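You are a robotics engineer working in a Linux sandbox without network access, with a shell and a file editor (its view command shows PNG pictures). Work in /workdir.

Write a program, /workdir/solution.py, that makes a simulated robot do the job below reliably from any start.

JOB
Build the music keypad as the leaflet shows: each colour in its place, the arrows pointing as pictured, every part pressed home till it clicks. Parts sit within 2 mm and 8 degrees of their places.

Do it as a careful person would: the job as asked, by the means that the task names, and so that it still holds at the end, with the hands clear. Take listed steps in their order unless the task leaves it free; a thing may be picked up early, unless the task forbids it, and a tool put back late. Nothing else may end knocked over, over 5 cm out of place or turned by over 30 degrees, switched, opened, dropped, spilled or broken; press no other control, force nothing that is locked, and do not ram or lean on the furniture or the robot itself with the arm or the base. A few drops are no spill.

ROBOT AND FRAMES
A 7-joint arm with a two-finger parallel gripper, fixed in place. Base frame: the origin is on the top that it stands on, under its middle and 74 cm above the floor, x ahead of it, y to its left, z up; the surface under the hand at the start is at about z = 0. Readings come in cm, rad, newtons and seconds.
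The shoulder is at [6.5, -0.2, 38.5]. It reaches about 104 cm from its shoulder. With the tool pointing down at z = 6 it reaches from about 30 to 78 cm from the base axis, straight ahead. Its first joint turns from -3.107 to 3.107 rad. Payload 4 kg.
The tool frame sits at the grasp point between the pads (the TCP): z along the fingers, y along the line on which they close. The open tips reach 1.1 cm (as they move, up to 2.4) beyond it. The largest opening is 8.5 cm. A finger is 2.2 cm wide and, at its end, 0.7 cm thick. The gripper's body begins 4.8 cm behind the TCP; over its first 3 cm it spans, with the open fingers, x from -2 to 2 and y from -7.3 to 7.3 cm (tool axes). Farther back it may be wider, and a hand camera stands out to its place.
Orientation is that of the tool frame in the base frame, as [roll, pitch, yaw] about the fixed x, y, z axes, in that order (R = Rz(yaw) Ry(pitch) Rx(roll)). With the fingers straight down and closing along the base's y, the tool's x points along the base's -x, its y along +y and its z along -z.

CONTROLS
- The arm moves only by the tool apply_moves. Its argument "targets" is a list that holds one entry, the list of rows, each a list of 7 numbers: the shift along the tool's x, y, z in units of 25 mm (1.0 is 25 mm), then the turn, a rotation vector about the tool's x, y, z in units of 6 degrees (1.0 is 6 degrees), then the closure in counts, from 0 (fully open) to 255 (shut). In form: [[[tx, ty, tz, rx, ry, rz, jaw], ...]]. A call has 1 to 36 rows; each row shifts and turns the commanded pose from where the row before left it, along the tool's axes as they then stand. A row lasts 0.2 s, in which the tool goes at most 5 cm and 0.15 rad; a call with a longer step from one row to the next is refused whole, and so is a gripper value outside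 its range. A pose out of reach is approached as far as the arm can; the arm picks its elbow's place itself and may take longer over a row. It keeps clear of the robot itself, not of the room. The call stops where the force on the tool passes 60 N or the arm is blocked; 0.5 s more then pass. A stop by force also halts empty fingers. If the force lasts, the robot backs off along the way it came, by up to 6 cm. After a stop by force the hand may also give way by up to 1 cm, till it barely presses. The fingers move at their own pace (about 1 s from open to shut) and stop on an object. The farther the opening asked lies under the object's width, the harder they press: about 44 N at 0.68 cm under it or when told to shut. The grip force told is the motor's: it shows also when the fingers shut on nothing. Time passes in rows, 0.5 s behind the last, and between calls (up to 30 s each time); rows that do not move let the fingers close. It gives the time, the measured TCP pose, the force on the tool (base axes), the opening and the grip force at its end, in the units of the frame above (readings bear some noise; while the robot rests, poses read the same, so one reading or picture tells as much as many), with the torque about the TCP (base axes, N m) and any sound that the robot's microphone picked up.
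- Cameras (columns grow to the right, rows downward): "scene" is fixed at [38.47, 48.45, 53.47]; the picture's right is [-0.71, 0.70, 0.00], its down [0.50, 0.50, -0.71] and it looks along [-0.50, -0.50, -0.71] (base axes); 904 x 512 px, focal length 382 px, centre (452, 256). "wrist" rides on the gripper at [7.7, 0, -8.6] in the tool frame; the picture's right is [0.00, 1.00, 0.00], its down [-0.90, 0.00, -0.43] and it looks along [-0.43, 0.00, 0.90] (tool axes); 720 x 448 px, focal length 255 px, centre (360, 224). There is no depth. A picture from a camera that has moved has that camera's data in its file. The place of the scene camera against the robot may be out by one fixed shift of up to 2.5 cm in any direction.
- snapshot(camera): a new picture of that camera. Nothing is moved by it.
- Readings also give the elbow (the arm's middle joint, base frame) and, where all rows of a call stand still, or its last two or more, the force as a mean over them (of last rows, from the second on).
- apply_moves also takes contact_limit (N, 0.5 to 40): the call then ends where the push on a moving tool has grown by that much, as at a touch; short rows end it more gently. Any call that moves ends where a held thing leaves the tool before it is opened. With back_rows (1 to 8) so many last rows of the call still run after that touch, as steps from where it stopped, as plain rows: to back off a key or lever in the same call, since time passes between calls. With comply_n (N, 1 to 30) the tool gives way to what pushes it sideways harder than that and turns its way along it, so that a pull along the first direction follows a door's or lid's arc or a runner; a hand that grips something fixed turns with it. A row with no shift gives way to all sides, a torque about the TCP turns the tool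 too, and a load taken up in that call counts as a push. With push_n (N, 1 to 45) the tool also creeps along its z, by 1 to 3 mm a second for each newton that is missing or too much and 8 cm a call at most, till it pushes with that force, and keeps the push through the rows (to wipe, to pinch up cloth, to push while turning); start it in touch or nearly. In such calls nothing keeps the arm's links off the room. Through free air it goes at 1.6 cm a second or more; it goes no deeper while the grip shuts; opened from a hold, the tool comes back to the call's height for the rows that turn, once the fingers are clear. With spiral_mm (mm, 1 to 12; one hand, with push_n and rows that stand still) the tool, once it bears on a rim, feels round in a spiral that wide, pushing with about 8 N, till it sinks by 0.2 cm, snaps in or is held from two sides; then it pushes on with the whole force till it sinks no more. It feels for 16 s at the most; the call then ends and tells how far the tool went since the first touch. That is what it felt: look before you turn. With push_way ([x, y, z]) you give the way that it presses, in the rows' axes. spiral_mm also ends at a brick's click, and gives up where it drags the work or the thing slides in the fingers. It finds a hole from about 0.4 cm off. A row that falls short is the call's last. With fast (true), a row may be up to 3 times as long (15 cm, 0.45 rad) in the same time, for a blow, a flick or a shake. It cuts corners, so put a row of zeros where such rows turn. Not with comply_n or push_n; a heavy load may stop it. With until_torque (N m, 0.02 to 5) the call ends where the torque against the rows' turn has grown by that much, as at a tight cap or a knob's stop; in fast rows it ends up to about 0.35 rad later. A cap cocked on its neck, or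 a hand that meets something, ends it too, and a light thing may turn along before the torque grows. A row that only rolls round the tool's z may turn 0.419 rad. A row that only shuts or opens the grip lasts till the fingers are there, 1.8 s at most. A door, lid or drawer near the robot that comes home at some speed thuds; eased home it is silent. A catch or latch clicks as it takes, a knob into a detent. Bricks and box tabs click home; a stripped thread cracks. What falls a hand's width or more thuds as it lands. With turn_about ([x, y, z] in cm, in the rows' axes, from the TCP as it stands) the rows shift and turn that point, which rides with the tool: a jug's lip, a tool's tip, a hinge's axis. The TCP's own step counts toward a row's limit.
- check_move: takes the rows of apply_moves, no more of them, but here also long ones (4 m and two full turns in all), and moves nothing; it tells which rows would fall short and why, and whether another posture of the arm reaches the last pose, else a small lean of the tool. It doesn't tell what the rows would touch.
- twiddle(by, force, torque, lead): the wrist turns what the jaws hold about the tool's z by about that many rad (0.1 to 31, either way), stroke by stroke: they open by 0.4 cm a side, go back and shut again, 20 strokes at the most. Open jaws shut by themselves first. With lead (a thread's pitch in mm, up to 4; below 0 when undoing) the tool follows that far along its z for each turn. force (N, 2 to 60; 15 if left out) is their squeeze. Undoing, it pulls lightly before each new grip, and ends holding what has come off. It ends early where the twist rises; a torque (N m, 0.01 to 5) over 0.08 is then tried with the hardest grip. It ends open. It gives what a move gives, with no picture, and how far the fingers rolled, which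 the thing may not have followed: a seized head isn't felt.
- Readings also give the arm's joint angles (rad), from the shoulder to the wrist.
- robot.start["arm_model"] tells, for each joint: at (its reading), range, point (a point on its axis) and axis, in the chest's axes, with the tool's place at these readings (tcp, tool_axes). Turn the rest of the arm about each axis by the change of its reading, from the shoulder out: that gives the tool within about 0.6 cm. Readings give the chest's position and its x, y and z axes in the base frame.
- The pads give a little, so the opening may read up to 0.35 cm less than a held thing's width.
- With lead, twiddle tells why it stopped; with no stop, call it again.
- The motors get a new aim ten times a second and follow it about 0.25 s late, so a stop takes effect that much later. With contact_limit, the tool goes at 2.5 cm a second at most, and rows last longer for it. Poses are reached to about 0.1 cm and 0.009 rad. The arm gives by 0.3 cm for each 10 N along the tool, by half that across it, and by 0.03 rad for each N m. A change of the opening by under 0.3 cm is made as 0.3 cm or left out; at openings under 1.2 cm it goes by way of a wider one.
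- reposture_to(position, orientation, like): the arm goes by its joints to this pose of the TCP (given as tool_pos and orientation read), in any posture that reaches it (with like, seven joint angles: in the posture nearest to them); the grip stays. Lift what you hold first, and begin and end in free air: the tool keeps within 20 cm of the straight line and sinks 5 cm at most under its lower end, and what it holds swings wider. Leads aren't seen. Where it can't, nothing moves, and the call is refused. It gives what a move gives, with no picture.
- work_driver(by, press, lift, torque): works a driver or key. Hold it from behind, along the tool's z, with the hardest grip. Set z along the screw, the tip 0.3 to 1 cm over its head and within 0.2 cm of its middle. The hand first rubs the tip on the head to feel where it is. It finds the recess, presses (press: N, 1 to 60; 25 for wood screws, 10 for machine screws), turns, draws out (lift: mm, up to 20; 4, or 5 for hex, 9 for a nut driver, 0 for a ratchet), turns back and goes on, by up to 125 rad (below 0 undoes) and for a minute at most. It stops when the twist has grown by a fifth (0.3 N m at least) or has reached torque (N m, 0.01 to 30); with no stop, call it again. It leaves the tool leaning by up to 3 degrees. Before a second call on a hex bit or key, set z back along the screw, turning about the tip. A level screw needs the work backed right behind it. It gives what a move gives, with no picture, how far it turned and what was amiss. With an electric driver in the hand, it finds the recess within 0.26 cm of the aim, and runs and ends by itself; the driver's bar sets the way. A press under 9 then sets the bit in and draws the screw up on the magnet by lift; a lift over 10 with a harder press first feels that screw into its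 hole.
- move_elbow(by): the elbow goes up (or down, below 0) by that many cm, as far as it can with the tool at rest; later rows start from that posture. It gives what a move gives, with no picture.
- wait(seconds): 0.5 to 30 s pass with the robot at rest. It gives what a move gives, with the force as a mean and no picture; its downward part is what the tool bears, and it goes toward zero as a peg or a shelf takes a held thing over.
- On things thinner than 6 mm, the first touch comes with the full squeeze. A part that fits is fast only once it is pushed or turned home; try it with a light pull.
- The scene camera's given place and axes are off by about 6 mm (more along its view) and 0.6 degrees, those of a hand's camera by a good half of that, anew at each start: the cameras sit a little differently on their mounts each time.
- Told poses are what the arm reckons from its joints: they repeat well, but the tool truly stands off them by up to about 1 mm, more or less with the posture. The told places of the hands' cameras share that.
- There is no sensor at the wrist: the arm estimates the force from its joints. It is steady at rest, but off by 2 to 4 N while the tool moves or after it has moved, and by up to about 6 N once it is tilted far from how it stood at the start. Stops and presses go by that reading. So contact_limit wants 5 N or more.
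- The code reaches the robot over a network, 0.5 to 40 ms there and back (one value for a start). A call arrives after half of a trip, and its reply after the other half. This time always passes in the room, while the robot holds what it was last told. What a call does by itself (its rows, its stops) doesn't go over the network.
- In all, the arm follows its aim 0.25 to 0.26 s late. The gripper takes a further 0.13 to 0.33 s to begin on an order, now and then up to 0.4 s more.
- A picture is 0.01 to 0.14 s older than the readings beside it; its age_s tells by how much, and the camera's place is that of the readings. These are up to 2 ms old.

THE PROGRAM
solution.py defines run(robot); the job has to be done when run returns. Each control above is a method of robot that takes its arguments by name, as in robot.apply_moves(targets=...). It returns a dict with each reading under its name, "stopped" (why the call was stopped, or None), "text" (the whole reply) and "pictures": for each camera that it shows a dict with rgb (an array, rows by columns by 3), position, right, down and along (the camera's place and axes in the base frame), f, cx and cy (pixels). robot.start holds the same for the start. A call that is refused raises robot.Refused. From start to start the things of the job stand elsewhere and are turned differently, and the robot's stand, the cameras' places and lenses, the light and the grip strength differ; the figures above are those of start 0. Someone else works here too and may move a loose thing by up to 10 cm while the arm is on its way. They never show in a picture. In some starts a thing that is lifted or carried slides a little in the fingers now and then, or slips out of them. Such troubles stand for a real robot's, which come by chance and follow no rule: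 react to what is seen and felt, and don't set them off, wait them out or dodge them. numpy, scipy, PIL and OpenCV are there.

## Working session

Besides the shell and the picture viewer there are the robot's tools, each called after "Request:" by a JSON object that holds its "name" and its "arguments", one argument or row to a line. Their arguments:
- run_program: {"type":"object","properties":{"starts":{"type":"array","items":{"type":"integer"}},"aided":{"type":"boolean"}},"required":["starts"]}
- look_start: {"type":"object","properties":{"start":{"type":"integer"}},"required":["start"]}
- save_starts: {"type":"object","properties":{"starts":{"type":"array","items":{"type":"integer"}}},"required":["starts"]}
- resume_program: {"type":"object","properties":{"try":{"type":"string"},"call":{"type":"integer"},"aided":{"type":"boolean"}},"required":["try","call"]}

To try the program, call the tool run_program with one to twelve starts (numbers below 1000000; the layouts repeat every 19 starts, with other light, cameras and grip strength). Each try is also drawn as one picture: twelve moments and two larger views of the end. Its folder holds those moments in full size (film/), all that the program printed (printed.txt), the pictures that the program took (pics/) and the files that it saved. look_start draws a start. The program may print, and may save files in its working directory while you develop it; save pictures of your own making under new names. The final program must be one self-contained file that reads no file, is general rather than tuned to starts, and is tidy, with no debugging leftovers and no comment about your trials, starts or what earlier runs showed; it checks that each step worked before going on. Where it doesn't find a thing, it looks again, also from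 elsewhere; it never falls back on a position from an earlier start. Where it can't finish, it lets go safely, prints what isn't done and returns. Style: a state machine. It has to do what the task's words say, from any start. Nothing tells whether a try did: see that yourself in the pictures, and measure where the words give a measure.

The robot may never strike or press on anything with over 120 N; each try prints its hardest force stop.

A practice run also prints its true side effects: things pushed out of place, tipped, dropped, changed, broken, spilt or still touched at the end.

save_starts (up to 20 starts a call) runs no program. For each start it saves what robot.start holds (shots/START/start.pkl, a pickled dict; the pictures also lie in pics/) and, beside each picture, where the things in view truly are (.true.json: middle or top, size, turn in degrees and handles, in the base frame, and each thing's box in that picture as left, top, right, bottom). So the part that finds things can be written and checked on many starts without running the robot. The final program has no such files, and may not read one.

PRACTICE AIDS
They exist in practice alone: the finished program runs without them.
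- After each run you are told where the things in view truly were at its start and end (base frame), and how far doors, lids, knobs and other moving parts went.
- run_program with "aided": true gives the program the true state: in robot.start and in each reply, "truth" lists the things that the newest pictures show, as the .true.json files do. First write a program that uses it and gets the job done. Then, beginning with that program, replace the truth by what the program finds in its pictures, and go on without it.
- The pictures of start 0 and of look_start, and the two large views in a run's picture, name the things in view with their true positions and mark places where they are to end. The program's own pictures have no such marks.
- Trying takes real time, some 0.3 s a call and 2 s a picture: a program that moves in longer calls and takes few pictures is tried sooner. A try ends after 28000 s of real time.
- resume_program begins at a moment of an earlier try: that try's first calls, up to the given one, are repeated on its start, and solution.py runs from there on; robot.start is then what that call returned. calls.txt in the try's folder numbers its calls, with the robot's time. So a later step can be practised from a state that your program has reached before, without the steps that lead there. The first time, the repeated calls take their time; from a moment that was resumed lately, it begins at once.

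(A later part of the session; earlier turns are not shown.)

View /workdir/v/a.png

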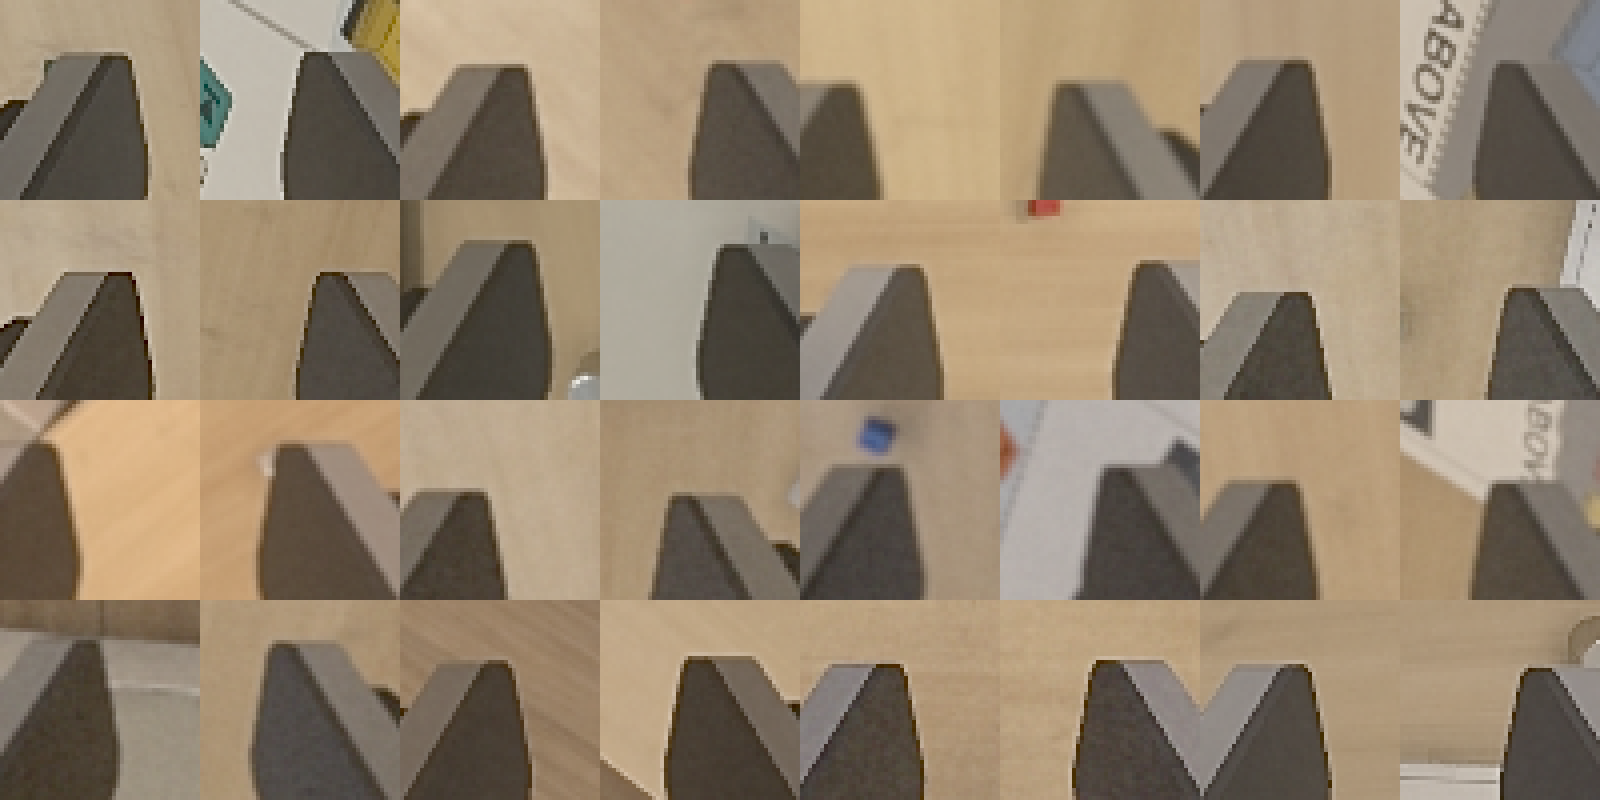

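```bash
mkdir -p /workdir/src && cd /workdir/src && cat > a_frames.py <<'E'
"""Builds the music keypad: four switches, four caps and the knob, in the leaflet's order.

The program is a state machine (class Job).  It surveys the table with the wrist camera,
calibrates that camera on the case, and then finds, grips, fits, presses and checks one part
after the other.  Lengths are in cm, angles in rad, and poses are 4 x 4 matrices.
"""
import itertools
from dataclasses import dataclass, field

import cv2
import numpy as np
from scipy import ndimage
from scipy.optimize import least_squares
from scipy.spatial.transform import Rotation


class Trouble(Exception):
    """A step did not work."""


# ------------------------------------------------------------------------------------ frames

def shift(x=0.0, y=0.0, z=0.0):
    pose = np.eye(4)
    pose[:3, 3] = x, y, z
    return pose


def turn(x=0.0, y=0.0, z=0.0):
    """The turn by a rotation vector."""
    pose = np.eye(4)
    pose[:3, :3] = cv2.Rodrigues(np.array([x, y, z], float))[0]
    return pose


def inverse(pose):
    return np.linalg.inv(pose)


def apply(pose, points):
    return np.asarray(points, float) @ pose[:3, :3].T + pose[:3, 3]


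def place(pose):
    return pose[:3, 3]


def rotvec(pose):
    return Rotation.from_matrix(pose[:3, :3]).as_rotvec()


def heading(pose):
    return np.arctan2(pose[1, 0], pose[0, 0])


def norm(vectors):
    return np.linalg.norm(vectors, axis=-1)


def wrap(angle):
    return (angle + np.pi) % (2 * np.pi) - np.pi


def apart(one, other):
    """The distance and the angle between two poses."""
    return norm(place(one) - place(other)), norm(rotvec(inverse(one) @ other))


def line(start, goal, step):
    """Poses on the straight way from start (left out) to goal, one for each row of a move."""
    way, spin = place(goal) - place(start), rotvec(inverse(start) @ goal)
    count = int(max(1, np.ceil(norm(way) / step), np.ceil(norm(spin) / ROW_TURN)))
    return [shift(*way * t) @ start @ turn(*spin * t) for t in np.arange(1, count + 1) / count]

E
cat > b_room.py <<'E'

# ---------------------------------------------------------------------- the arm and the room

DOWN = turn(x=np.pi)
BASE_AXIS = np.array([6.0, 0.0])
SHOULDER = np.array([0.5, 38.5])        # out from the base axis, height
UPPER_ARM, FOREARM, HAND_LENGTH = 42.1, 31.4, 31.0
SPAN = (25.3, 72.9)                     # usable distances from the shoulder to the wrist
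MAX_ROLL = 2.6                          # usable roll of the hand against the arm's plane
ROW_SHIFT, ROW_TURN = 4.5, 0.14
TRAVEL_HEIGHT = 7.5
JAW_WIDTHS = (0.0, 0.44, 1.13, 1.84, 2.53, 3.24, 4.53, 6.51, 8.51)
JAW_COUNTS = (255, 240, 220, 200, 180, 160, 120, 60, 0)
PAD_HALF = 1.1
CAMERA = np.array([7.65, -0.14, -8.5])


def tip_reach(width):
    """How far the finger tips stand beyond the TCP."""
    return np.interp(width, (0.0, 2.0, 3.0, 5.0, 8.5), (2.42, 2.42, 2.34, 2.1, 1.07))


def hand_balls(width):
    """Balls (x, y, z, radius) that fill the hand; the first 30 are the finger pads."""
    tip, half = tip_reach(width), width / 2
    balls = [(x, side * (half + 0.35), tip - back, 0.35)
             for back in (0.35, 1.0, 1.8, 2.6, 3.4) for side in (-1, 1) for x in (-0.75, 0, 0.75)]
    joint, knuckle = (half + 2.55, tip - 5.1), (5.4 + 0.16 * width, -6.5 - 0.26 * width)
    links = [(half + 0.9, tip - 4.0), *np.linspace(joint, knuckle, 4), (4.0, -8.6)]
    balls += [(x, side * y, z, 0.75) for y, z in links for side in (-1, 1) for x in (-0.9, 0.9)]
    balls += [(0, 0, z, 4.3) for z in (-10.5, -13)]
    balls += [(0, 0, z, 4.8) for z in range(-16, -32, -3)]
    balls += [(x, y, z, 0.9) for x in (7.0, 9.6) for y in (-1, 1) for z in (-8.8, -11.3)]
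    balls += [(6.3, y, -15.5, 2.0) for y in (-3, 0, 3)]
    balls += [(-5.0, y, z, 1.3) for y in (-1.1, 1.1) for z in (-9.4, -12)]
    return np.array(balls)


def to_polar(pose):
    """A tool pose as: bearing and radius of the wrist, height of the TCP, roll, lean (two)."""
    wrist = (place(pose) - HAND_LENGTH * pose[:3, 2])[:2] - BASE_AXIS
    bearing = np.arctan2(wrist[1], wrist[0])
    local = turn(z=-bearing) @ pose
    axis = np.cross((0, 0, -1), local[:3, 2])
    lean = axis / np.sinc(np.arctan2(norm(axis), -local[2, 2]) / np.pi)
    return np.array([bearing, norm(wrist), pose[2, 3], heading(turn(*-lean) @ local), *lean[:2]])


def from_polar(polar):
    bearing, radius, height, roll, lean_x, lean_y = polar
    pose = turn(z=bearing) @ turn(lean_x, lean_y) @ turn(z=roll) @ DOWN
    wrist = BASE_AXIS + radius * np.array([np.cos(bearing), np.sin(bearing)])
    return shift(*(wrist + HAND_LENGTH * pose[:2, 2]), height) @ pose


def wrist_span(poses):
    wrist = poses[..., :3, 3] - HAND_LENGTH * poses[..., :3, 2]
    return np.hypot(norm(wrist[..., :2] - BASE_AXIS) - SHOULDER[0], wrist[..., 2] - SHOULDER[1])


def strain(pose):
    """How awkward a tool pose is for the arm; infinite where it is out of reach."""
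    span, roll = wrist_span(pose), abs(to_polar(pose)[3])
    if not SPAN[0] <= span <= SPAN[1] or roll > MAX_ROLL:
        return np.inf
    return 0.1 * roll + 3 * max(0, roll - 2.1) + 0.3 * max(0, 28 - span, span - 70)


@dataclass
class Block:
    """An obstacle: a box, grown by a radius."""
    pose: np.ndarray
    half: tuple
    radius: float

    def distance(self, points):
        out = abs((points - place(self.pose)) @ self.pose[:3, :3]) - self.half
        return norm(np.maximum(out, 0)) + np.minimum(out.max(-1), 0) - self.radius


TABLE = Block(shift(z=-50), (300, 300, 50), 0.05)
STAND = [Block(shift(1, 4.5, 8), (11, 16.5, 2), 0.6),       # plate
         Block(shift(z=-11), (0, 0, 17), 11.0),             # pedestal
         Block(shift(-5.5, 17, 70), (0, 0, 60), 4.0),       # pole
         Block(shift(6, 0, 26), (0, 0, 16), 5.5)]           # the arm's column
STAND[1] = Block(shift(z=3), (7, 7, 1), 3.0)


def clearance(blocks, poses, balls):
    """The least gap between the blocks and the hand's balls, over one or more tool poses."""
    poses = np.reshape(poses, (-1, 4, 4))
    centres = balls[:, :3] @ poses[:, :3, :3].transpose(0, 2, 1) + poses[:, None, :3, 3]
    return min((block.distance(centres) - balls[:, 3]).min() for block in blocks)


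def backed_off(pose):
    """The pose drawn back along the fingers to the height at which the hand may travel."""
    return pose @ shift(z=-max(0, TRAVEL_HEIGHT - pose[2, 3]) / max(0.5, -pose[2, 2]))


def sweep(corners, step):
    """Tool poses on the way through some polar poses."""
    poses = []
    for one, other in zip(corners, corners[1:]):
        way = other - one
        lean = norm(way[4:])
        length = norm([way[0] * (max(one[1], other[1]) + 10), way[1], way[2]]) + HAND_LENGTH * lean
        count = int(np.ceil(max(length / step, (abs(way[0] + way[3]) + lean) / ROW_TURN) - 1e-6))
        poses += [from_polar(one + way * (k + 1) / count) for k in range(count)]
    return poses


def detours(start, goal):
    """Ways from one polar pose to another, the plainest first."""
    def varied(polar, height, radius=None):
        return np.r_[polar[0], radius or polar[1], max(polar[2], height), polar[3:]]

    yield [start, goal]
    for height in (12, 18, 26, 34, 42):
        yield [start, varied(start, height), varied(goal, height), goal]
        for radius in (45, 36, 29, 58):
            first, last = varied(start, height, radius), varied(goal, height, radius)
            yield [start, first, last, goal]
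            yield [start, varied(start, height), first, last, varied(goal, height), goal]


class Arm:
    """The robot's controls, with the commanded pose and the last readings."""

    def __init__(self, robot):
        self.robot = robot
        self.jaw = 0.0
        self.heard = ''
        self.read(robot.start)
        self.aim = self.pose

    def read(self, reply):
        self.reply = reply
        self.pose = shift(*reply['tool_pos'])
        self.pose[:3, :3] = Rotation.from_euler('xyz', reply['orientation']).as_matrix()
        self.width = reply['grip_width']
        self.force = np.array(reply['contact_force'])
        self.heard += ' '.join(text for text in reply['text'].splitlines() if 'heard' in text)

    def rows(self, start, poses):
        steps = [inverse(one) @ other for one, other in zip([start, *poses], poses)]
        return [[*(place(step) / 2.5).tolist(), *(rotvec(step) / np.radians(6)).tolist(), self.jaw]
                for step in steps]

    def follow(self, poses, **options):
        """Moves through the poses.  Tells whether the move ran to its end."""
        for first in range(0, len(poses), 36):
            batch = poses[first:first + 36]
            self.read(self.robot.apply_moves(targets=[self.rows(self.aim, batch)], **options))
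            self.aim = batch[-1]
            if self.reply['stopped'] or 'out of reach' in self.reply['text']:
                self.aim = self.pose
                return False
        return True

    def straight(self, goal, step=2.0, **options):
        return self.follow(line(self.aim, goal, step), **options)

    def set_jaws(self, width):
        """The opening for the next rows."""
        self.jaw = float(np.interp(width, JAW_WIDTHS, JAW_COUNTS))

    def move_jaws(self, width):
        self.set_jaws(width)
        self.follow([self.aim] * 3)

    def route(self, goal, blocks, step):
        """Poses on a free way to the goal, or None."""
        balls = hand_balls(max(self.width, np.interp(-self.jaw, np.negative(JAW_COUNTS), JAW_WIDTHS)))
        first, last = backed_off(self.aim), backed_off(goal)
        start, end = to_polar(first), to_polar(last)
        wrist_joint = self.reply['joint angles'][6]
        if abs(start[3]) > 2.4 and abs(wrist_joint) > 1.5:
            start[3] = wrist_joint + wrap(start[3] - wrist_joint)
        least = min(0, clearance(blocks, [first, last], balls) - 0.05)
        ends = wrist_span(np.array([first, last]))
        low, high = min(SPAN[0], *ends) - 0.3, max(SPAN[1], *ends) + 0.2
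        for corners in detours(start, end):
            poses = np.array([first, *sweep(corners, 2.0)])
            spans = wrist_span(poses)
            if low < spans.min() and spans.max() < high and clearance(blocks, poses, balls) >= least:
                lift = line(self.aim, first, 2.0) if first[2, 3] > self.aim[2, 3] else []
                sink = line(last, goal, 2.0) if last[2, 3] > goal[2, 3] else []
                return lift + sweep(corners, step) + sink
        return None

    def travel(self, goal, blocks, step=4.0):
        poses = self.route(goal, blocks, step)
        if poses is None:
            raise Trouble('no free way')
        if not self.follow(poses + [goal]) or apart(self.pose, goal)[0] > 0.5:
            self.aim = self.pose
            raise Trouble('the arm did not get there')
        self.raise_elbow()

    def raise_elbow(self):
        """Brings an elbow that has swung out back over the arm."""
        polar = to_polar(self.pose)
        elbow = np.array(self.reply['elbow'][:2]) - BASE_AXIS
        aside = abs(elbow @ (-np.sin(polar[0]), np.cos(polar[0])))
        if aside > 10 and abs(polar[3]) < 2.2 and self.pose[2, 3] > TRAVEL_HEIGHT - 0.5:
            self.read(self.robot.move_elbow(by=30))

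E
cat > dev_collect.py <<'E'

import pickle, time
def run(robot):
    arm = Arm(robot); truth = {}; log = []
    def upd(r):
        for t in (r.get('truth') or []): truth[t['name']] = t
    upd(robot.start)
    def snap(tag, **kw):
        r = robot.snapshot(camera='wrist'); upd(r)
        log.append(dict(tag=tag, pic=r['pictures']['wrist'], tool=arm.pose, aim=arm.aim, width=arm.width, truth=dict(truth), q=arm.reply['joint angles'], **kw))
        e = inverse(arm.aim) @ arm.pose
        print(tag, 'polar', to_polar(arm.pose).round(2), 'q', np.round(arm.reply['joint angles'], 2), 'err', place(e).round(3), rotvec(e).round(4), 't', arm.reply['t'])
    blocks = [TABLE] + STAND
    try:
        start = to_polar(arm.pose); side = np.sign(arm.reply['joint angles'][6])
        arm.straight(shift(z=36 - arm.pose[2, 3]) @ arm.pose, 4)
        for roll in (1.75, 0, -1.75):
            arm.travel(from_polar([start[0], 28, 40, side * roll, 0, 0]), blocks); snap('survey')
        upd(robot.snapshot(camera='scene'))
        print(sorted(truth))
        l = truth.get('keypad leaflet')
        if l is None: return
        L = shift(*l['centre'][:2]) @ turn(z=np.radians(l['yaw']))
        blocks += [Block(L @ shift(0, -2.9, 13.25) @ turn(x=-0.47) @ shift(y=3), (21, 3, 14.9), 1.5), Block(L @ shift(y=63), (300, 50, 300), 2.0)]
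        def view(X, x=4, stand=(7, 11, 16), want=None):
            best = []
            for s in stand:
                for lean in (0, 0.3, 0.55, -0.2):
                    for h in np.arange(24) * np.pi / 12:
                        b = np.arctan2(X[1], X[0] - 6)
                        T = shift(*X) @ turn(z=b) @ turn(y=lean) @ turn(z=h - b) @ DOWN @ shift(-x, 0, -s)
                        c = strain(T) + 3 * abs(lean) + 0.15 * s + 0.3 * abs(wrap(h - (heading(arm.pose) if want is None else want))) * (1 if want is None else 10)
                        if c < 1e9: best.append((c, len(best), T))
            for c, _, T in sorted(best):
                if clearance(blocks, T, hand_balls(3.2)) > 0: return T
        arm.set_jaws(3.2)
        c = truth['keypad case']; X = np.r_[c['centre'][:2], 1.7]; b = np.arctan2(X[1], X[0] - 6)
        for roll, x, s in ((-1.9, 7.7, 6), (-1.9, 12, 8), (0, 5, 12), (0, 9, 6), (1.9, 7.7, 6), (1.9, 4, 14)):
            arm.travel(view(X, x, (s, s + 4, s + 9), b + roll), blocks); snap('case')
        for n in sorted(truth):
            if 'key ' in n or 'knob' in n:
                t = truth[n]; X = np.r_[t['centre'][:2], 0.8]
                T = view(X, 7.7, (6, 10, 15))
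                arm.travel(T, blocks); snap('part', name=n)
                hs = [np.radians(t['yaw']) + k * np.pi / 2 for k in range(4)]
                h = min(hs, key=lambda h: abs(wrap(h - heading(T))))
                arm.travel(view(X, 0.5, (6.5, 10, 15), h), blocks); snap('part', name=n)
    finally:
        pickle.dump(log, open('log.pkl', 'wb'))
E
cat a_frames.py b_room.py dev_collect.py > ../solution.py; cd ..; python3 -c "
import solution as S,numpy as np
p=S.from_polar([0.5,30,10,1.2,0.2,-0.3]);print(S.to_polar(p))
print(S.turn(y=0.3)@S.DOWN)"
```

```text
[ 0.5 30.  10.   1.2  0.2 -0.3]
[[ 9.55336489e-01  3.61907875e-17 -2.95520207e-01  0.00000000e+00]
 [ 0.00000000e+00 -1.00000000e+00 -1.22464680e-16  0.00000000e+00]
 [-2.95520207e-01  1.16994977e-16 -9.55336489e-01  0.00000000e+00]
 [ 0.00000000e+00  0.00000000e+00  0.00000000e+00  1.00000000e+00]]
```

Request:
{"name": "run_program", "arguments": {
  "starts": [4,5],
  "aided": true
}}

```text
start 4: the program ran to its end; ended at 12 s after 9 calls; force stops 0; side effects: none; picture: runs/011_start4/film.png
truly, at the start (base frame, cm): keypad case middle [37.4, 15.9, 1.4], turned 23.0 degrees; teal key cap middle [36.9, -5.9, 0.5], turned -69.0 degrees; red key switch middle [49.6, 9.2, 0.9], turned 99.0 degrees; white key cap middle [35.1, 5.1, 0.5], turned 148.0 degrees; yellow key switch middle [47.8, 21.8, 0.9], turned 99.0 degrees; pink key cap middle [49.5, 14.0, 0.5], turned 86.0 degrees; green key switch middle [55.2, 6.0, 0.9], turned 12.0 degrees; orange key cap middle [58.7, 15.1, 0.5], turned -83.0 degrees; volume knob middle [40.5, 2.9, 0.8], turned -34.0 degrees
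truly, at the end (base frame, cm): keypad case middle [37.4, 15.9, 1.4], turned 23.0 degrees; teal key cap middle [36.9, -5.9, 0.5], turned -69.0 degrees; red key switch middle [49.6, 9.2, 0.9], turned 99.0 degrees; white key cap middle [35.1, 5.1, 0.5], turned 148.0 degrees; yellow key switch middle [47.8, 21.8, 0.9], turned 99.0 degrees; pink key cap middle [49.5, 14.0, 0.5], turned 86.0 degrees; green key switch middle [55.2, 6.0, 0.9], turned 12.0 degrees; orange key cap middle [58.7, 15.1, 0.5], turned -83.0 degrees; volume knob middle [40.5, 2.9, 0.8], turned -34.0 degrees; switch holder middle [22.0, 14.2, 0.4], turned -4.0 degrees
survey polar [-0.06 28.02 39.99 -1.75  0.    0.  ] q [ 2.2   0.1   2.42  1.95 -0.07  1.27 -1.57] err [-0.029 -0.01   0.01 ] [-0.0006 -0.003   0.0023] t 5.7
survey polar [-0.06 27.97 40.    0.    0.   -0.  ] q [ 2.42  0.08  2.61  1.94 -0.04  1.26  0.15] err [0.027 0.013 0.   ] [ 0.0016  0.002  -0.0017] t 9.0
survey polar [-0.06 27.92 39.98  1.75  0.   -0.  ] q [ 2.35  0.09  2.55  1.95 -0.05  1.26  1.9 ] err [0.    0.047 0.02 ] [-0.0046  0.002   0.0043] t 12.3
['blue key switch', 'green key switch', 'keypad case', 'orange key cap', 'pink key cap', 'red key switch', 'switch holder', 'teal key cap', 'volume knob', 'white key cap', 'yellow key switch']

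start 5: the program ran to its end; ended at 72 s after 58 calls; force stops 0; side effects: none; picture: runs/011_start5/film.png
truly, at the start (base frame, cm): keypad case middle [26.5, 22.4, 1.4], turned -7.0 degrees; blue key switch middle [25.2, 14.3, 0.9], turned 113.0 degrees; teal key cap middle [45.6, 2.1, 0.5], turned -27.0 degrees; red key switch middle [36.7, 22.9, 0.9], turned 79.0 degrees; white key cap middle [38.8, 27.6, 0.5], turned -132.0 degrees; yellow key switch middle [32.5, 11.2, 0.9], turned -111.0 degrees; pink key cap middle [16.4, 21.7, 0.5], turned -107.0 degrees; green key switch middle [16.0, 10.2, 0.9], turned -49.0 degrees; orange key cap middle [39.4, 37.3, 0.5], turned -68.0 degrees; volume knob middle [31.3, 32.8, 0.8], turned 13.0 degrees; keypad leaflet middle [8.2, 47.2, 13.3], turned 4.0 degrees; switch holder middle [4.9, 18.8, 0.4], turned 5.0 degrees
truly, at the end (base frame, cm): keypad case middle [26.5, 22.4, 1.4], turned -7.0 degrees; blue key switch middle [25.2, 14.3, 0.9], turned 113.0 degrees; teal key cap middle [45.6, 2.1, 0.5], turned -27.0 degrees; red key switch middle [36.7, 22.9, 0.9], turned 79.0 degrees; white key cap middle [38.8, 27.6, 0.5], turned -132.0 degrees; yellow key switch middle [32.5, 11.2, 0.9], turned -111.0 degrees; pink key cap middle [16.4, 21.7, 0.5], turned -107.0 degrees; green key switch middle [16.0, 10.2, 0.9], turned -49.0 degrees; orange key cap middle [39.4, 37.3, 0.5], turned -68.0 degrees; volume knob middle [31.3, 32.8, 0.8], turned 13.0 degrees; switch holder middle [4.9, 18.8, 0.4], turned 5.0 degrees; keypad leaflet middle [8.2, 47.2, 13.3], turned 4.0 degrees
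 [ 0.53 28.11  6.11  2.09 -0.08  0.29] q [ 0.39  0.84 -0.18  2.4   0.83  0.29  1.25] err [-0.034  0.055 -0.171] [-0.0012 -0.0018 -0.0034] t 34.9
part polar [ 7.800e-01  3.388e+01  6.430e+00  1.580e+00 -1.000e-02  5.500e-01] q [ 0.53  0.96 -0.33  2.2   0.46  0.63  1.1 ] err [-0.036  0.006 -0.104] [-0.0024 -0.0033 -0.0019] t 37.3
part polar [ 0.69 50.32  6.85  1.67 -0.    0.  ] q [ 0.47  0.96 -0.36  1.65  0.51  0.64  1.25] err [ 0.084  0.049 -0.05 ] [ 0.0016 -0.003  -0.0008] t 40.4
part polar [ 0.83 49.93  7.36  1.   -0.    0.  ] q [ 0.69  0.92 -0.22  1.66  0.32  0.6   0.74] err [ 0.099  0.068 -0.06 ] [-0.0006 -0.002  -0.0014] t 42.4
part polar [ 0.95 29.93  8.36  0.88 -0.05  0.3 ] q [ 0.86  0.76 -0.12  2.35  0.36  0.36  0.51] err [-0.021  0.02  -0.104] [ 0.002  -0.0007  0.0004] t 45.1
part polar [ 1.12 34.7   7.21  0.19 -0.    0.3 ] q [ 1.08  0.8  -0.05  2.2   0.09  0.45  0.1 ] err [ 0.05   0.06  -0.076] [-0.002   0.0016 -0.0025] t 47.1
part polar [ 0.49 32.68  6.88  0.82 -0.   -0.  ] q [ 0.45  0.76 -0.05  2.26  0.31  0.13  0.52] err [ 0.048  0.073 -0.08 ] [-0.0006  0.     -0.005 ] t 50.3
part polar [ 0.63 38.05  7.43  0.68 -0.   -0.  ] q [ 0.56  0.78 -0.1   2.09  0.25  0.29  0.44] err [ 0.15   0.084 -0.13 ] [-0.0016  0.     -0.005 ] t 52.2
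part polar [-0.14 38.06  6.88  1.45 -0.   -0.  ] q [-0.27  0.8  -0.18  2.08  0.45  0.29  1.02] err [ 0.073  0.087 -0.08 ] [-0.0006  0.     -0.005 ] t 55.4
part polar [ 0.04 39.48  7.41  1.    0.    0.  ] q [-0.05  0.79 -0.13  2.04  0.28  0.33  0.74] err [ 0.121  0.023 -0.11 ] [ 0.0006 -0.     -0.0018] t 57.3
part polar [ 0.88 33.84  6.89  0.17  0.   -0.  ] q [ 0.88  0.76 -0.01  2.22  0.03  0.15  0.14] err [ 0.092 -0.018 -0.09 ] [ 0.0006  0.002  -0.0018] t 60.8
part polar [ 0.9  41.15  7.39  0.93 -0.   -0.  ] q [ 0.79  0.81 -0.16  1.98  0.33  0.38  0.62] err [ 0.016  0.067 -0.09 ] [-0.0016 -0.      0.0006] t 63.2
part polar [ 0.53 40.28  6.82  1.31 -0.   -0.  ] q [ 0.38  0.82 -0.2   2.01  0.44  0.35  0.9 ] err [ 0.052  0.104 -0.02 ] [-0.0016 -0.      0.0006] t 65.5
part polar [ 0.69 42.99  7.36  1.67 -0.    0.  ] q [ 0.46  0.86 -0.34  1.91  0.59  0.47  1.14] err [ 0.062  0.071 -0.06 ] [ 0.0004 -0.     -0.0018] t 67.5
part polar [ 0.15 30.66  6.88  1.94 -0.   -0.  ] q [ 0.1   0.76 -0.07  2.33  0.75  0.08  1.2 ] err [ 0.024  0.095 -0.08 ] [-0.0016 -0.005  -0.0016] t 70.3
part polar [ 0.39 29.21  7.36  2.23  0.   -0.  ] q [ 0.34  0.74 -0.06  2.37  0.92  0.06  1.32] err [-0.07   0.133 -0.06 ] [-0.0004  0.     -0.002 ] t 72.4
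```

```bash
cd /workdir/src && cat > dev_t.py <<'E'

np.set_printoptions(suppress=True,linewidth=170)
def run(robot):
    arm = Arm(robot); blocks = [TABLE] + STAND
    start = to_polar(arm.pose); side = np.sign(arm.reply['joint angles'][6])
    def show(tag):
        d = place(arm.pose) - place(arm.aim); e = rotvec(arm.pose @ inverse(arm.aim))
        print(tag, 'err', d.round(3), e.round(4), 'q', np.round(arm.reply['joint angles'], 3), 'F', arm.force, 't', arm.reply['t'])
    arm.straight(shift(z=36 - arm.pose[2, 3]) @ arm.pose, 4); show('up')
    goal = from_polar([start[0], 33, 38, side * 1.75, 0, 0])
    r = robot.reposture_to(position=place(goal).tolist(), orientation=Rotation.from_matrix(goal[:3,:3]).as_euler('xyz').tolist(), like=[start[0], 0.2, 0, 1.8, 0, 1.2, side * 1.75])
    arm.read(r); arm.aim = goal; show('repost'); print(r['text'])
    goal = from_polar([-0.3, 50, 14, 0.5, 0, 0])
    arm.travel(goal, blocks); show('there')
    for k in range(2):
        arm.follow([arm.aim] * 3); show('hold')
    for k in range(10):
        arm.straight(shift(x=0.03) @ arm.aim); show('x+.03')
    for k in range(6):
        arm.straight(shift(y=0.05) @ arm.aim); show('y+.05')
    for k in range(10):
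        arm.straight(shift(z=-0.3) @ arm.aim); show('z-.3')
    for k in range(4):
        arm.straight(shift(z=1) @ arm.aim); show('z+1')
        arm.straight(shift(z=-1) @ arm.aim, 0.25); show('z-1 slow')
    for k in range(4):
        arm.straight(shift(z=1) @ arm.aim); show('z+1')
        arm.straight(shift(z=-1) @ arm.aim, 0.25, contact_limit=8); show('z-1 guarded')
    for g in (from_polar([-0.3, 78, 14, 0.5, 0, 0]), from_polar([-0.3, 18, 8, 0.5, 0, 0]), from_polar([-0.3, 55, 8, 0.5, 0, 0])):
        r = robot.check_move(targets=[arm.rows(arm.aim, [g])]); print({k: v for k, v in r.items() if k != 'pictures'})
    arm.travel(from_polar([-0.3, 50, 14, 2.9, 0, 0]), blocks); show('roll2.9'); print(arm.reply['elbow'])
    arm.follow(sweep([to_polar(arm.aim), np.array([-0.3, 50, 14, 1.0, 0, 0])], 4)); show('roll1'); print(arm.reply['elbow'])
    r = robot.move_elbow(by=30); arm.read(r); show('elbow'); print(r['text'])
    arm.straight(shift(z=1) @ arm.aim); show('z+1')
E
cat a_frames.py b_room.py dev_t.py > ../solution.py
```

```text
(no output)
```

Request:
{"name": "run_program", "arguments": {
  "starts": [4],
  "aided": true
}}

```text
start 4: the program ran to its end; ended at 56 s after 54 calls; force stops 0; side effects: none; picture: runs/012_start4/film.png
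truly, at the start (base frame, cm): keypad case middle [37.4, 15.9, 1.4], turned 23.0 degrees; teal key cap middle [36.9, -5.9, 0.5], turned -69.0 degrees; red key switch middle [49.6, 9.2, 0.9], turned 99.0 degrees; white key cap middle [35.1, 5.1, 0.5], turned 148.0 degrees; yellow key switch middle [47.8, 21.8, 0.9], turned 99.0 degrees; pink key cap middle [49.5, 14.0, 0.5], turned 86.0 degrees; green key switch middle [55.2, 6.0, 0.9], turned 12.0 degrees; orange key cap middle [58.7, 15.1, 0.5], turned -83.0 degrees; volume knob middle [40.5, 2.9, 0.8], turned -34.0 degrees
truly, at the end (base frame, cm): keypad case middle [37.4, 15.9, 1.4], turned 23.0 degrees; teal key cap middle [36.9, -5.9, 0.5], turned -69.0 degrees; red key switch middle [49.6, 9.2, 0.9], turned 99.0 degrees; white key cap middle [35.1, 5.1, 0.5], turned 148.0 degrees; yellow key switch middle [47.8, 21.8, 0.9], turned 99.0 degrees; pink key cap middle [49.5, 14.0, 0.5], turned 86.0 degrees; green key switch middle [55.2, 6.0, 0.9], turned 12.0 degrees; orange key cap middle [58.7, 15.1, 0.5], turned -83.0 degrees; volume knob middle [40.5, 2.9, 0.8], turned -34.0 degrees
'size': [8.4, 8.4, 0.8], 'yaw': -4.0, 'tilt': 0, 'foot_top_z': [0.0, 0.8]}]}
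{'stopped': None, 'text': 'every row is in reach', 'every row is in reach': '', 'truth': [{'name': 'keypad case', 'centre': [37.4, 15.9, 1.4], 'size': [12.4, 4.8, 2.8], 'yaw': 23.0, 'tilt': 0, 'foot_top_z': [0.0, 2.8]}, {'name': 'teal key cap', 'centre': [36.9, -5.9, 0.5], 'size': [1.8, 1.8, 1.0], 'yaw': -69.0, 'tilt': 0, 'foot_top_z': [0.0, 1.1]}, {'name': 'red key switch', 'centre': [49.6, 9.2, 0.9], 'size': [1.6, 1.6, 1.8], 'yaw': 99.0, 'tilt': 0, 'foot_top_z': [0.0, 1.8]}, {'name': 'white key cap', 'centre': [35.1, 5.1, 0.5], 'size': [1.8, 1.8, 1.0], 'yaw': 148.0, 'tilt': 0, 'foot_top_z': [0.0, 1.1]}, {'name': 'yellow key switch', 'centre': [47.8, 21.8, 0.9], 'size': [1.6, 1.6, 1.8], 'yaw': 99.0, 'tilt': 0, 'foot_top_z': [0.0, 1.8]}, {'name': 'pink key cap', 'centre': [49.5, 14.0, 0.5], 'size': [1.8, 1.8, 1.0], 'yaw': 86.0, 'tilt': 0, 'foot_top_z': [0.0, 1.1]}, {'name': 'green key switch', 'centre': [55.2, 6.0, 0.9], 'size': [1.6, 1.6, 1.8], 'yaw': 12.0, 'tilt': 0, 'foot_top_z': [0.0, 1.8]}, {'name': 'orange key cap', 'centre': [58.7, 15.1, 0.5], 'size': [1.8, 1.8, 1.0], 'yaw': -83.0, 'tilt': 0, 'foot_top_z': [0.0, 1.1]}, {'name': 'volume knob', 'centre': [40.5, 2.9, 0.8], 'size': [2.2, 2.2, 1.6], 'yaw': -34.0, 'tilt': 0, 'foot_top_z': [0.0, 1.6]}, {'name': 'switch holder', 'centre': [22.0, 14.2, 0.4], 'size': [8.4, 8.4, 0.8], 'yaw': -4.0, 'tilt': 0, 'foot_top_z': [0.0, 0.8]}]}
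roll2.9 err [ 0.023 -0.034  0.06 ] [ 0.0003 -0.0025 -0.001 ] q [-0.826  1.012 -0.942  1.63   0.941  1.011  2.164] F [-1.5  0.9  2.3] t 50.7
[29.39, -26.58, 61.2]
roll1 err [ 0.023 -0.014  0.05 ] [-0.0012 -0.001  -0.002 ] q [-0.618  0.848 -0.524  1.639  0.548  0.805  0.552] F [-1.8 -0.6 -0.6] t 54.1
[31.19, -18.72, 66.6]
elbow err [ 0.073 -0.014  0.08 ] [-0.0012 -0.001  -0.002 ] q [-0.475  0.796 -0.281  1.644  0.297  0.742  0.754] F [-3.  -1.1  0.4] t 55.5
t: 55.5
tool_pos: [53.84, -14.79, 14.08]
orientation: [3.14, 0.0, 0.698]
contact_force: [-3.0, -1.1, 0.4]
wrist_torque: [0.08, -0.47, -0.25]
grip_width: 8.53
grip_force: 0.0
joint angles: [-0.475, 0.796, -0.281, 1.644, 0.297, 0.742, 0.754]
elbow: [32.4, -14.2, 68.0]
out of reach, approached as far as the arm can: row 1
chest position: [0.01, -0.01, 38.48]
chest axes: [[1.0, 0.0, 0.0], [0.0, 1.0, 0.0], [0.0, 0.0, 1.0]]
z+1 err [ 0.013 -0.034  0.05 ] [-0.0012 -0.001  -0.002 ] q [-0.48   0.778 -0.286  1.641  0.291  0.763  0.759] F [-1.6  0.4  0.1] t 56.2
```

```bash
cd /workdir; cat $(ls -d runs/*_start4 | tail -1)/printed.txt | cut -c1-900
```

```text
up err [-0.03  0.02  0.09] [ 0.    -0.002  0.   ] q [ 0.672  0.812  1.484  1.454 -0.81   1.587 -2.386] F [-0.5 -1.6  1.2] t 0.9
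repost err [ 0.045 -0.026  0.   ] [0.0001 0.0006 0.0017] q [-0.073  0.089 -0.01   1.854  0.     1.199 -1.744] F [-3.3 -1.8  0.2] t 5.7
t: 5.7
tool_pos: [38.99, -1.93, 38.0]
orientation: [3.141, 0.0, -1.806]
contact_force: [-3.3, -1.8, 0.2]
wrist_torque: [0.19, -0.42, -0.19]
grip_width: 8.53
grip_force: 0.1
joint angles: [-0.073, 0.089, -0.01, 1.854, 0.0, 1.199, -1.744]
elbow: [9.71, -0.79, 80.4]
chest position: [0.01, -0.01, 38.48]
chest axes: [[1.0, 0.0, 0.0], [0.0, 1.0, 0.0], [0.0, 0.0, 1.0]]
there err [ 0.003 -0.054 -0.02 ] [0.001  0.0033 0.003 ] q [-0.541  0.82  -0.389  1.637  0.41   0.771  0.168] F [-1.5 -0.8  0.5] t 9.4
hold err [ 0.003 -0.054  0.03 ] [-0.0002  0.003   0.001 ] q [-0.539  0.819 -0.389  1.637  0.41   0.771  0.166] F [-1.6 -0.9  0.7] t 10.5
hold err [-0.007 -0.054  0.02 ] [-0.0002  0.003   0.001 ] q [-0.539  0.819 -0.389  1.637  0.41   0.771  0.166] F [-1.7 -0.7  0.4] t 11.6
x+.03 err [-0.037 -0.054  0.02 ] [-0.0002  0.003   0.001 ] q [-0.539  0.819 -0.389  1.637  0.41   0.771  0.166] F [-1.6 -0.6  0.7] t 12.3
x+.03 err [ 0.053 -0.004  0.01 ] [-0.0002  0.003   0.001 ] q [-0.539  0.82  -0.389  1.634  0.41   0.773  0.166] F [-1.2 -0.4  0.8] t 13.0
x+.03 err [ 0.013 -0.014  0.   ] [-0.0002  0.003   0.001 ] q [-0.539  0.82  -0.387  1.634  0.41   0.773  0.166] F [-1.1 -0.2  0.8] t 13.7
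x+.03 err [-0.017 -0.014  0.01 ] [-0.0002  0.003   0.001 ] q [-0.539  0.82  -0.387  1.634  0.41   0.773  0.166] F [-1.2 -0.2  0.8] t 14.4
x+.03 err [-0.047 -0.014  0.01 ] [-0.0002  0.003   0.001 ] q [-0.539  0.82  -0.387  1.634  0.41   0.773  0.166] F [-1.3 -0.4  0.6] t 15.2
x+.03 err [0.013 0.016 0.03 ] [-0.0002  0.003   0.001 ] q [-0.538  0.82  -0.387  1.63   0.408  0.775  0.166] F [-1.1 -0.8  1. ] t 15.9
x+.03 err [-0.017  0.006  0.03 ] [-0.0002  0.003   0.001 ] q [-0.538  0.82  -0.387  1.63   0.408  0.775  0.166] F [-0.9 -0.8  1.1] t 16.6
x+.03 err [-0.047  0.006  0.04 ] [-0.0002  0.003   0.001 ] q [-0.538  0.82  -0.387  1.63   0.408  0.775  0.166] F [-0.9 -0.7  1.3] t 17.3
x+.03 err [0.043 0.016 0.   ] [-0.0002  0.003   0.003 ] q [-0.536  0.822 -0.387  1.627  0.408  0.777  0.166] F [-1.2 -0.9  1.3] t 18.0
x+.03 err [ 0.013 -0.084  0.   ] [-0.0002  0.003   0.001 ] q [-0.538  0.824 -0.387  1.627  0.408  0.777  0.168] F [-1.4 -0.6  1.6] t 18.7
y+.05 err [-0.007 -0.024 -0.04 ] [-0.0002  0.003   0.003 ] q [-0.536  0.822 -0.387  1.628  0.408  0.775  0.166] F [-0.9 -0.6  0.8] t 19.4
y+.05 err [ 0.003 -0.094 -0.02 ] [-0.0002  0.003   0.001 ] q [-0.536  0.822 -0.387  1.628  0.408  0.775  0.166] F [-1.  -0.6  1. ] t 20.1
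y+.05 err [-0.017 -0.034 -0.05 ] [-0.0002  0.003   0.003 ] q [-0.534  0.822 -0.387  1.63   0.408  0.775  0.164] F [-1.3 -0.2  1.4] t 20.9
y+.05 err [-0.017 -0.104 -0.03 ] [-0.0002  0.003   0.001 ] q [-0.534  0.822 -0.387  1.63   0.408  0.775  0.164] F [-1.2 -0.1  1.2] t 21.6
y+.05 err [-0.037 -0.044 -0.01 ] [-0.0002  0.003   0.001 ] q [-0.532  0.822 -0.387  1.632  0.408  0.773  0.161] F [-1.  -0.1  0.9] t 22.3
y+.05 err [-0.027 -0.104  0.01 ] [-0.0002  0.003   0.001 ] q [-0.532  0.82  -0.387  1.632  0.408  0.773  0.162] F [-1.   0.   1.1] t 23.0
z-.3 err [ 0.033 -0.024  0.   ] [-0.0002  0.003   0.003 ] q [-0.529  0.826 -0.384  1.632  0.41   0.768  0.159] F [-0.6  0.1  1.7] t 23.7
z-.3 err [ 0.043 -0.064  0.02 ] [-0.0002  0.003   0.001 ] q [-0.527  0.833 -0.382  1.632  0.412  0.763  0.159] F [-0.4  0.3  1.3] t 24.4
z-.3 err [ 0.023 -0.044 -0.05 ] [-0.0002  0.003   0.001 ] q [-0.525  0.838 -0.379  1.634  0.415  0.754  0.157] F [ 0.2 -1.4  0.9] t 25.1
z-.3 err [ 0.043 -0.064  0.05 ] [-0.0002  0.003   0.001 ] q [-0.525  0.841 -0.377  1.634  0.415  0.75   0.155] F [-0.2 -0.4  1.3] t 25.9
z-.3 err [ 0.023 -0.064  0.01 ] [-0.0002  0.003   0.001 ] q [-0.524  0.846 -0.374  1.635  0.419  0.742  0.154] F [-1.7 -0.5  2.4] t 26.6
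z-.3 err [ 0.013 -0.074  0.03 ] [-0.0002  0.003   0.001 ] q [-0.522  0.852 -0.37   1.637  0.421  0.737  0.152] F [-1.  -1.   1.9] t 27.3
z-.3 err [ 0.053 -0.074 -0.04 ] [-0.0002  0.003   0.001 ] q [-0.52   0.859 -0.368  1.637  0.422  0.73   0.15 ] F [-2.2 -1.7  3.1] t 28.0
z-.3 err [ 0.033 -0.064  0.04 ] [-0.0002  0.003   0.001 ] q [-0.518  0.862 -0.365  1.639  0.424  0.724  0.148] F [-0.6 -1.8  3.8] t 28.7
z-.3 err [ 0.063 -0.084 -0.02 ] [-0.0002  0.003   0.001 ] q [-0.517  0.869 -0.361  1.639  0.426  0.717  0.147] F [-1.1 -2.4  2.7] t 29.4
z-.3 err [-0.007 -0.004  0.02 ] [-0.0002  0.003   0.001 ] q [-0.513  0.873 -0.36   1.642  0.428  0.709  0.145] F [-1.1 -0.9  2.2] t 30.1
z+1 err [-0.037 -0.004 -0.05 ] [-0.0002  0.003   0.001 ] q [-0.518  0.855 -0.367  1.641  0.421  0.728  0.15 ] F [-1.9  0.7  1.5] t 30.8
z-1 slow err [-0.017 -0.064  0.01 ] [-0.0002  0.003   0.001 ] q [-0.513  0.873 -0.358  1.641  0.426  0.71   0.147] F [-1.4  0.7  2. ] t 32.2
z+1 err [-0.017 -0.034 -0.03 ] [-0.0002  0.003   0.001 ] q [-0.518  0.855 -0.365  1.641  0.419  0.728  0.152] F [-2.   0.1  1.1] t 32.9
z-1 slow err [ 0.043 -0.074 -0.02 ] [-0.0002  0.003   0.001 ] q [-0.513  0.873 -0.356  1.639  0.424  0.71   0.148] F [-1.6 -0.9  1.8] t 34.2
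z+1 err [ 0.003 -0.064  0.01 ] [-0.0002  0.003   0.001 ] q [-0.517  0.855 -0.363  1.639  0.415  0.73   0.155] F [-1.9 -1.5  0.4] t 34.9
z-1 slow err [-0.027 -0.104 -0.04 ] [-0.0002  0.003   0.001 ] q [-0.513  0.873 -0.354  1.642  0.422  0.709  0.15 ] F [-0.5 -1.1  1.4] t 36.2
z+1 err [-0.017 -0.034  0.01 ] [-0.0002  0.003   0.001 ] q [-0.517  0.853 -0.361  1.639  0.414  0.73   0.155] F [-0.9 -1.1  0.8] t 37.0
z-1 slow err [ 0.023 -0.084 -0.02 ] [-0.0002  0.003   0.001 ] q [-0.511  0.873 -0.353  1.641  0.421  0.709  0.152] F [-0.4 -0.8  1.7] t 38.3
z+1 err [-0.027 -0.074  0.02 ] [-0.0002  0.003   0.001 ] q [-0.517  0.852 -0.36   1.641  0.412  0.728  0.157] F [-1.  -2.1 -1. ] t 39.0
z-1 guarded err [ 0.023 -0.084 -0.01 ] [-0.0002  0.003   0.001 ] q [-0.51   0.871 -0.351  1.641  0.419  0.709  0.154] F [ 0.  -1.4  0.4] t 40.3
z+1 err [ 0.013 -0.064 -0.01 ] [-0.0002  0.003   0.001 ] q [-0.515  0.853 -0.358  1.641  0.41   0.726  0.159] F [ 1.5 -0.4  0.2] t 41.0
z-1 guarded err [-0.017 -0.084  0.   ] [-0.0002  0.003   0.001 ] q [-0.51   0.871 -0.349  1.642  0.417  0.707  0.155] F [-1.6  0.1 -0.3] t 42.3
z+1 err [-0.027 -0.084 -0.03 ] [-0.0002  0.003   0.001 ] q [-0.513  0.853 -0.356  1.641  0.408  0.726  0.161] F [-2.1 -1.   0.1] t 43.0
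z-1 guarded err [-0.007 -0.084 -0.07 ] [-0.0002  0.003   0.003 ] q [-0.508  0.873 -0.347  1.641  0.415  0.707  0.155] F [-1.9 -2.1  1.9] t 44.3
z+1 err [-0.007 -0.074  0.02 ] [-0.0002  0.003   0.001 ] q [-0.513  0.852 -0.356  1.641  0.407  0.726  0.162] F [-2.5 -1.6  2. ] t 45.0
z-1 guarded err [ 0.013 -0.054 -0.05 ] [-0.0002  0.003   0.001 ] q [-0.506  0.871 -0.346  1.641  0.414  0.707  0.157] F [-2.3 -1.8  1. ] t 46.4
{'stopped': None, 'text': 'would fall short: row 1 (row 1: joint 4 at its end (1 is at the shoulder); short by 4.7 cm and 0.0 rad; no clear posture reaches the last pose from here; it does with the tool turned by [0.105, -0.506, 0.0] rad about the base axes)', 'would fall short': 'row 1 (row 1: joint 4 at its end (1 is at the shoulder); short by 4.7 cm and 0.0 rad; no clear posture reaches the last pose from here; it does with the tool turned by [0.105, -0.506, 0.0] rad about the base axes)', 'truth': [{'name': 'keypad case', 'centre': [37.4, 15.9, 1.4], 'size': [12.4, 4.8, 2.8], 'yaw': 23.0, 'tilt': 0, 'foot_top_z': [0.0, 2.8]}, {'name': 'teal key cap', 'centre': [36.9, -5.9, 0.5], 'size': [1.8, 1.8, 1.0], 'yaw': -69.0, 'tilt': 0, 'foot_top_z': [0.0, 1.1]}, {'name': 'red key switch', 'centre': [49.6, 9.2, 0.9], 'size': [1.6, 1.6, 1.8], 'yaw': 99.0, 'tilt': 0, 'foot_top_z': [0.0, 1.8]}, 
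{'stopped': None, 'text': 'would fall short: row 1 (row 1: joint 4 at its end (1 is at the shoulder); short by 6.4 cm and 0.0 rad; no clear posture reaches the last pose from here; it does with the tool turned by [-0.052, 0.262, 0.0] rad about the base axes)', 'would fall short': 'row 1 (row 1: joint 4 at its end (1 is at the shoulder); short by 6.4 cm and 0.0 rad; no clear posture reaches the last pose from here; it does with the tool turned by [-0.052, 0.262, 0.0] rad about the base axes)', 'truth': [{'name': 'keypad case', 'centre': [37.4, 15.9, 1.4], 'size': [12.4, 4.8, 2.8], 'yaw': 23.0, 'tilt': 0, 'foot_top_z': [0.0, 2.8]}, {'name': 'teal key cap', 'centre': [36.9, -5.9, 0.5], 'size': [1.8, 1.8, 1.0], 'yaw': -69.0, 'tilt': 0, 'foot_top_z': [0.0, 1.1]}, {'name': 'red key switch', 'centre': [49.6, 9.2, 0.9], 'size': [1.6, 1.6, 1.8], 'yaw': 99.0, 'tilt': 0, 'foot_top_z': [0.0, 1.8]}, 
{'stopped': None, 'text': 'every row is in reach', 'every row is in reach': '', 'truth': [{'name': 'keypad case', 'centre': [37.4, 15.9, 1.4], 'size': [12.4, 4.8, 2.8], 'yaw': 23.0, 'tilt': 0, 'foot_top_z': [0.0, 2.8]}, {'name': 'teal key cap', 'centre': [36.9, -5.9, 0.5], 'size': [1.8, 1.8, 1.0], 'yaw': -69.0, 'tilt': 0, 'foot_top_z': [0.0, 1.1]}, {'name': 'red key switch', 'centre': [49.6, 9.2, 0.9], 'size': [1.6, 1.6, 1.8], 'yaw': 99.0, 'tilt': 0, 'foot_top_z': [0.0, 1.8]}, {'name': 'white key cap', 'centre': [35.1, 5.1, 0.5], 'size': [1.8, 1.8, 1.0], 'yaw': 148.0, 'tilt': 0, 'foot_top_z': [0.0, 1.1]}, {'name': 'yellow key switch', 'centre': [47.8, 21.8, 0.9], 'size': [1.6, 1.6, 1.8], 'yaw': 99.0, 'tilt': 0, 'foot_top_z': [0.0, 1.8]}, {'name': 'pink key cap', 'centre': [49.5, 14.0, 0.5], 'size': [1.8, 1.8, 1.0], 'yaw': 86.0, 'tilt': 0, 'foot_top_z': [0.0, 1.1]}, {'name': 'green key sw
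roll2.9 err [ 0.023 -0.034  0.06 ] [ 0.0003 -0.0025 -0.001 ] q [-0.826  1.012 -0.942  1.63   0.941  1.011  2.164] F [-1.5  0.9  2.3] t 50.7
[29.39, -26.58, 61.2]
roll1 err [ 0.023 -0.014  0.05 ] [-0.0012 -0.001  -0.002 ] q [-0.618  0.848 -0.524  1.639  0.548  0.805  0.552] F [-1.8 -0.6 -0.6] t 54.1
[31.19, -18.72, 66.6]
elbow err [ 0.073 -0.014  0.08 ] [-0.0012 -0.001  -0.002 ] q [-0.475  0.796 -0.281  1.644  0.297  0.742  0.754] F [-3.  -1.1  0.4] t 55.5
t: 55.5
tool_pos: [53.84, -14.79, 14.08]
orientation: [3.14, 0.0, 0.698]
contact_force: [-3.0, -1.1, 0.4]
wrist_torque: [0.08, -0.47, -0.25]
grip_width: 8.53
grip_force: 0.0
joint angles: [-0.475, 0.796, -0.281, 1.644, 0.297, 0.742, 0.754]
elbow: [32.4, -14.2, 68.0]
out of reach, approached as far as the arm can: row 1
chest position: [0.01, -0.01, 38.48]
chest axes: [[1.0, 0.0, 0.0], [0.0, 1.0, 0.0], [0.0, 0.0, 1.0]]
z+1 err [ 0.013 -0.034  0.05 ] [-0.0012 -0.001  -0.002 ] q [-0.48   0.778 -0.286  1.641  0.291  0.763  0.759] F [-1.6  0.4  0.1] t 56.2
```

```bash
cd /workdir/src && cat > dev_t.py <<'E'

np.set_printoptions(suppress=True,linewidth=170)
def run(robot):
    arm = Arm(robot); blocks = [TABLE] + STAND
    start = to_polar(arm.pose); side = np.sign(arm.reply['joint angles'][6])
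    ref = {}
    def show(tag):
        p = robot.snapshot(camera='wrist')['pictures']['wrist']
        C = shift(*p['position']); C[:3,:3] = Rotation.from_matrix(np.array([p['right'], p['down'], p['along']]).T).as_matrix()
        g = cv2.cvtColor(p['rgb'], cv2.COLOR_RGB2GRAY).astype('float32')
        if not ref: ref.update(M=inverse(arm.aim) @ C, C=C, g=g)
        T = C @ inverse(ref['M'])
        K = np.array([[p['f'], 0, 359.5], [0, p['f'], 223.5], [0, 0, 1]])
        def ortho(g, C):
            W = inverse(C) @ shift(37.4 - 8, 15.9 - 8, 1.7); H = K @ (W[:3][:, [0, 1, 3]] * (0.04, 0.04, 1))
            return cv2.warpPerspective(g, H, (400, 400), flags=cv2.INTER_CUBIC | cv2.WARP_INVERSE_MAP)
        m = np.zeros((400, 400), 'uint8'); cv2.fillConvexPoly(m, cv2.boxPoints(((200, 200), (250, 80), 23)).astype(int), 1)
        w = cv2.findTransformECC(ortho(ref['g'], ref['C']), ortho(g, C), np.eye(2, 3, dtype='float32'), cv2.MOTION_TRANSLATION, (3, 50, 1e-6), m)[1]
        print(tag, 'read-aim', (place(arm.pose) - place(arm.aim)).round(3), 'cam-aim', (place(T) - place(arm.aim)).round(3), rotvec(T @ inverse(arm.aim)).round(4), 'image residual', (w[:, 2] * 0.04).round(3))
    arm.straight(shift(z=36 - arm.pose[2, 3]) @ arm.pose, 4)
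    goal = from_polar([start[0], 33, 38, side * 1.75, 0, 0])
    r = robot.reposture_to(position=place(goal).tolist(), orientation=Rotation.from_matrix(goal[:3,:3]).as_euler('xyz').tolist(), like=[start[0], 0.2, 0, 1.8, 0, 1.2, side * 1.75])
    arm.read(r); arm.aim = goal
    arm.travel(shift(37.4, 15.9, 10) @ turn(z=0.4 + 1.57) @ DOWN @ shift(x=-6), blocks); show('there')
    for k in range(2):
        arm.follow([arm.aim] * 3); show('hold')
    for k in range(7):
        arm.straight(shift(x=0.03) @ arm.aim); show('x+.03')
    for k in range(5):
        arm.straight(shift(y=0.03) @ arm.aim); show('y+.03')
    for k in range(5):
        arm.straight(shift(z=-0.3) @ arm.aim); show('z-.3')
    for k in range(3):
        arm.straight(shift(x=2, z=1) @ arm.aim); show('away')
        arm.straight(shift(x=-2, z=-1) @ arm.aim); show('back')
    for k in range(3):
        arm.straight(arm.aim @ turn(z=0.003)); show('rz')
E
cat a_frames.py b_room.py dev_t.py > ../solution.py
```

```text
(no output)
```

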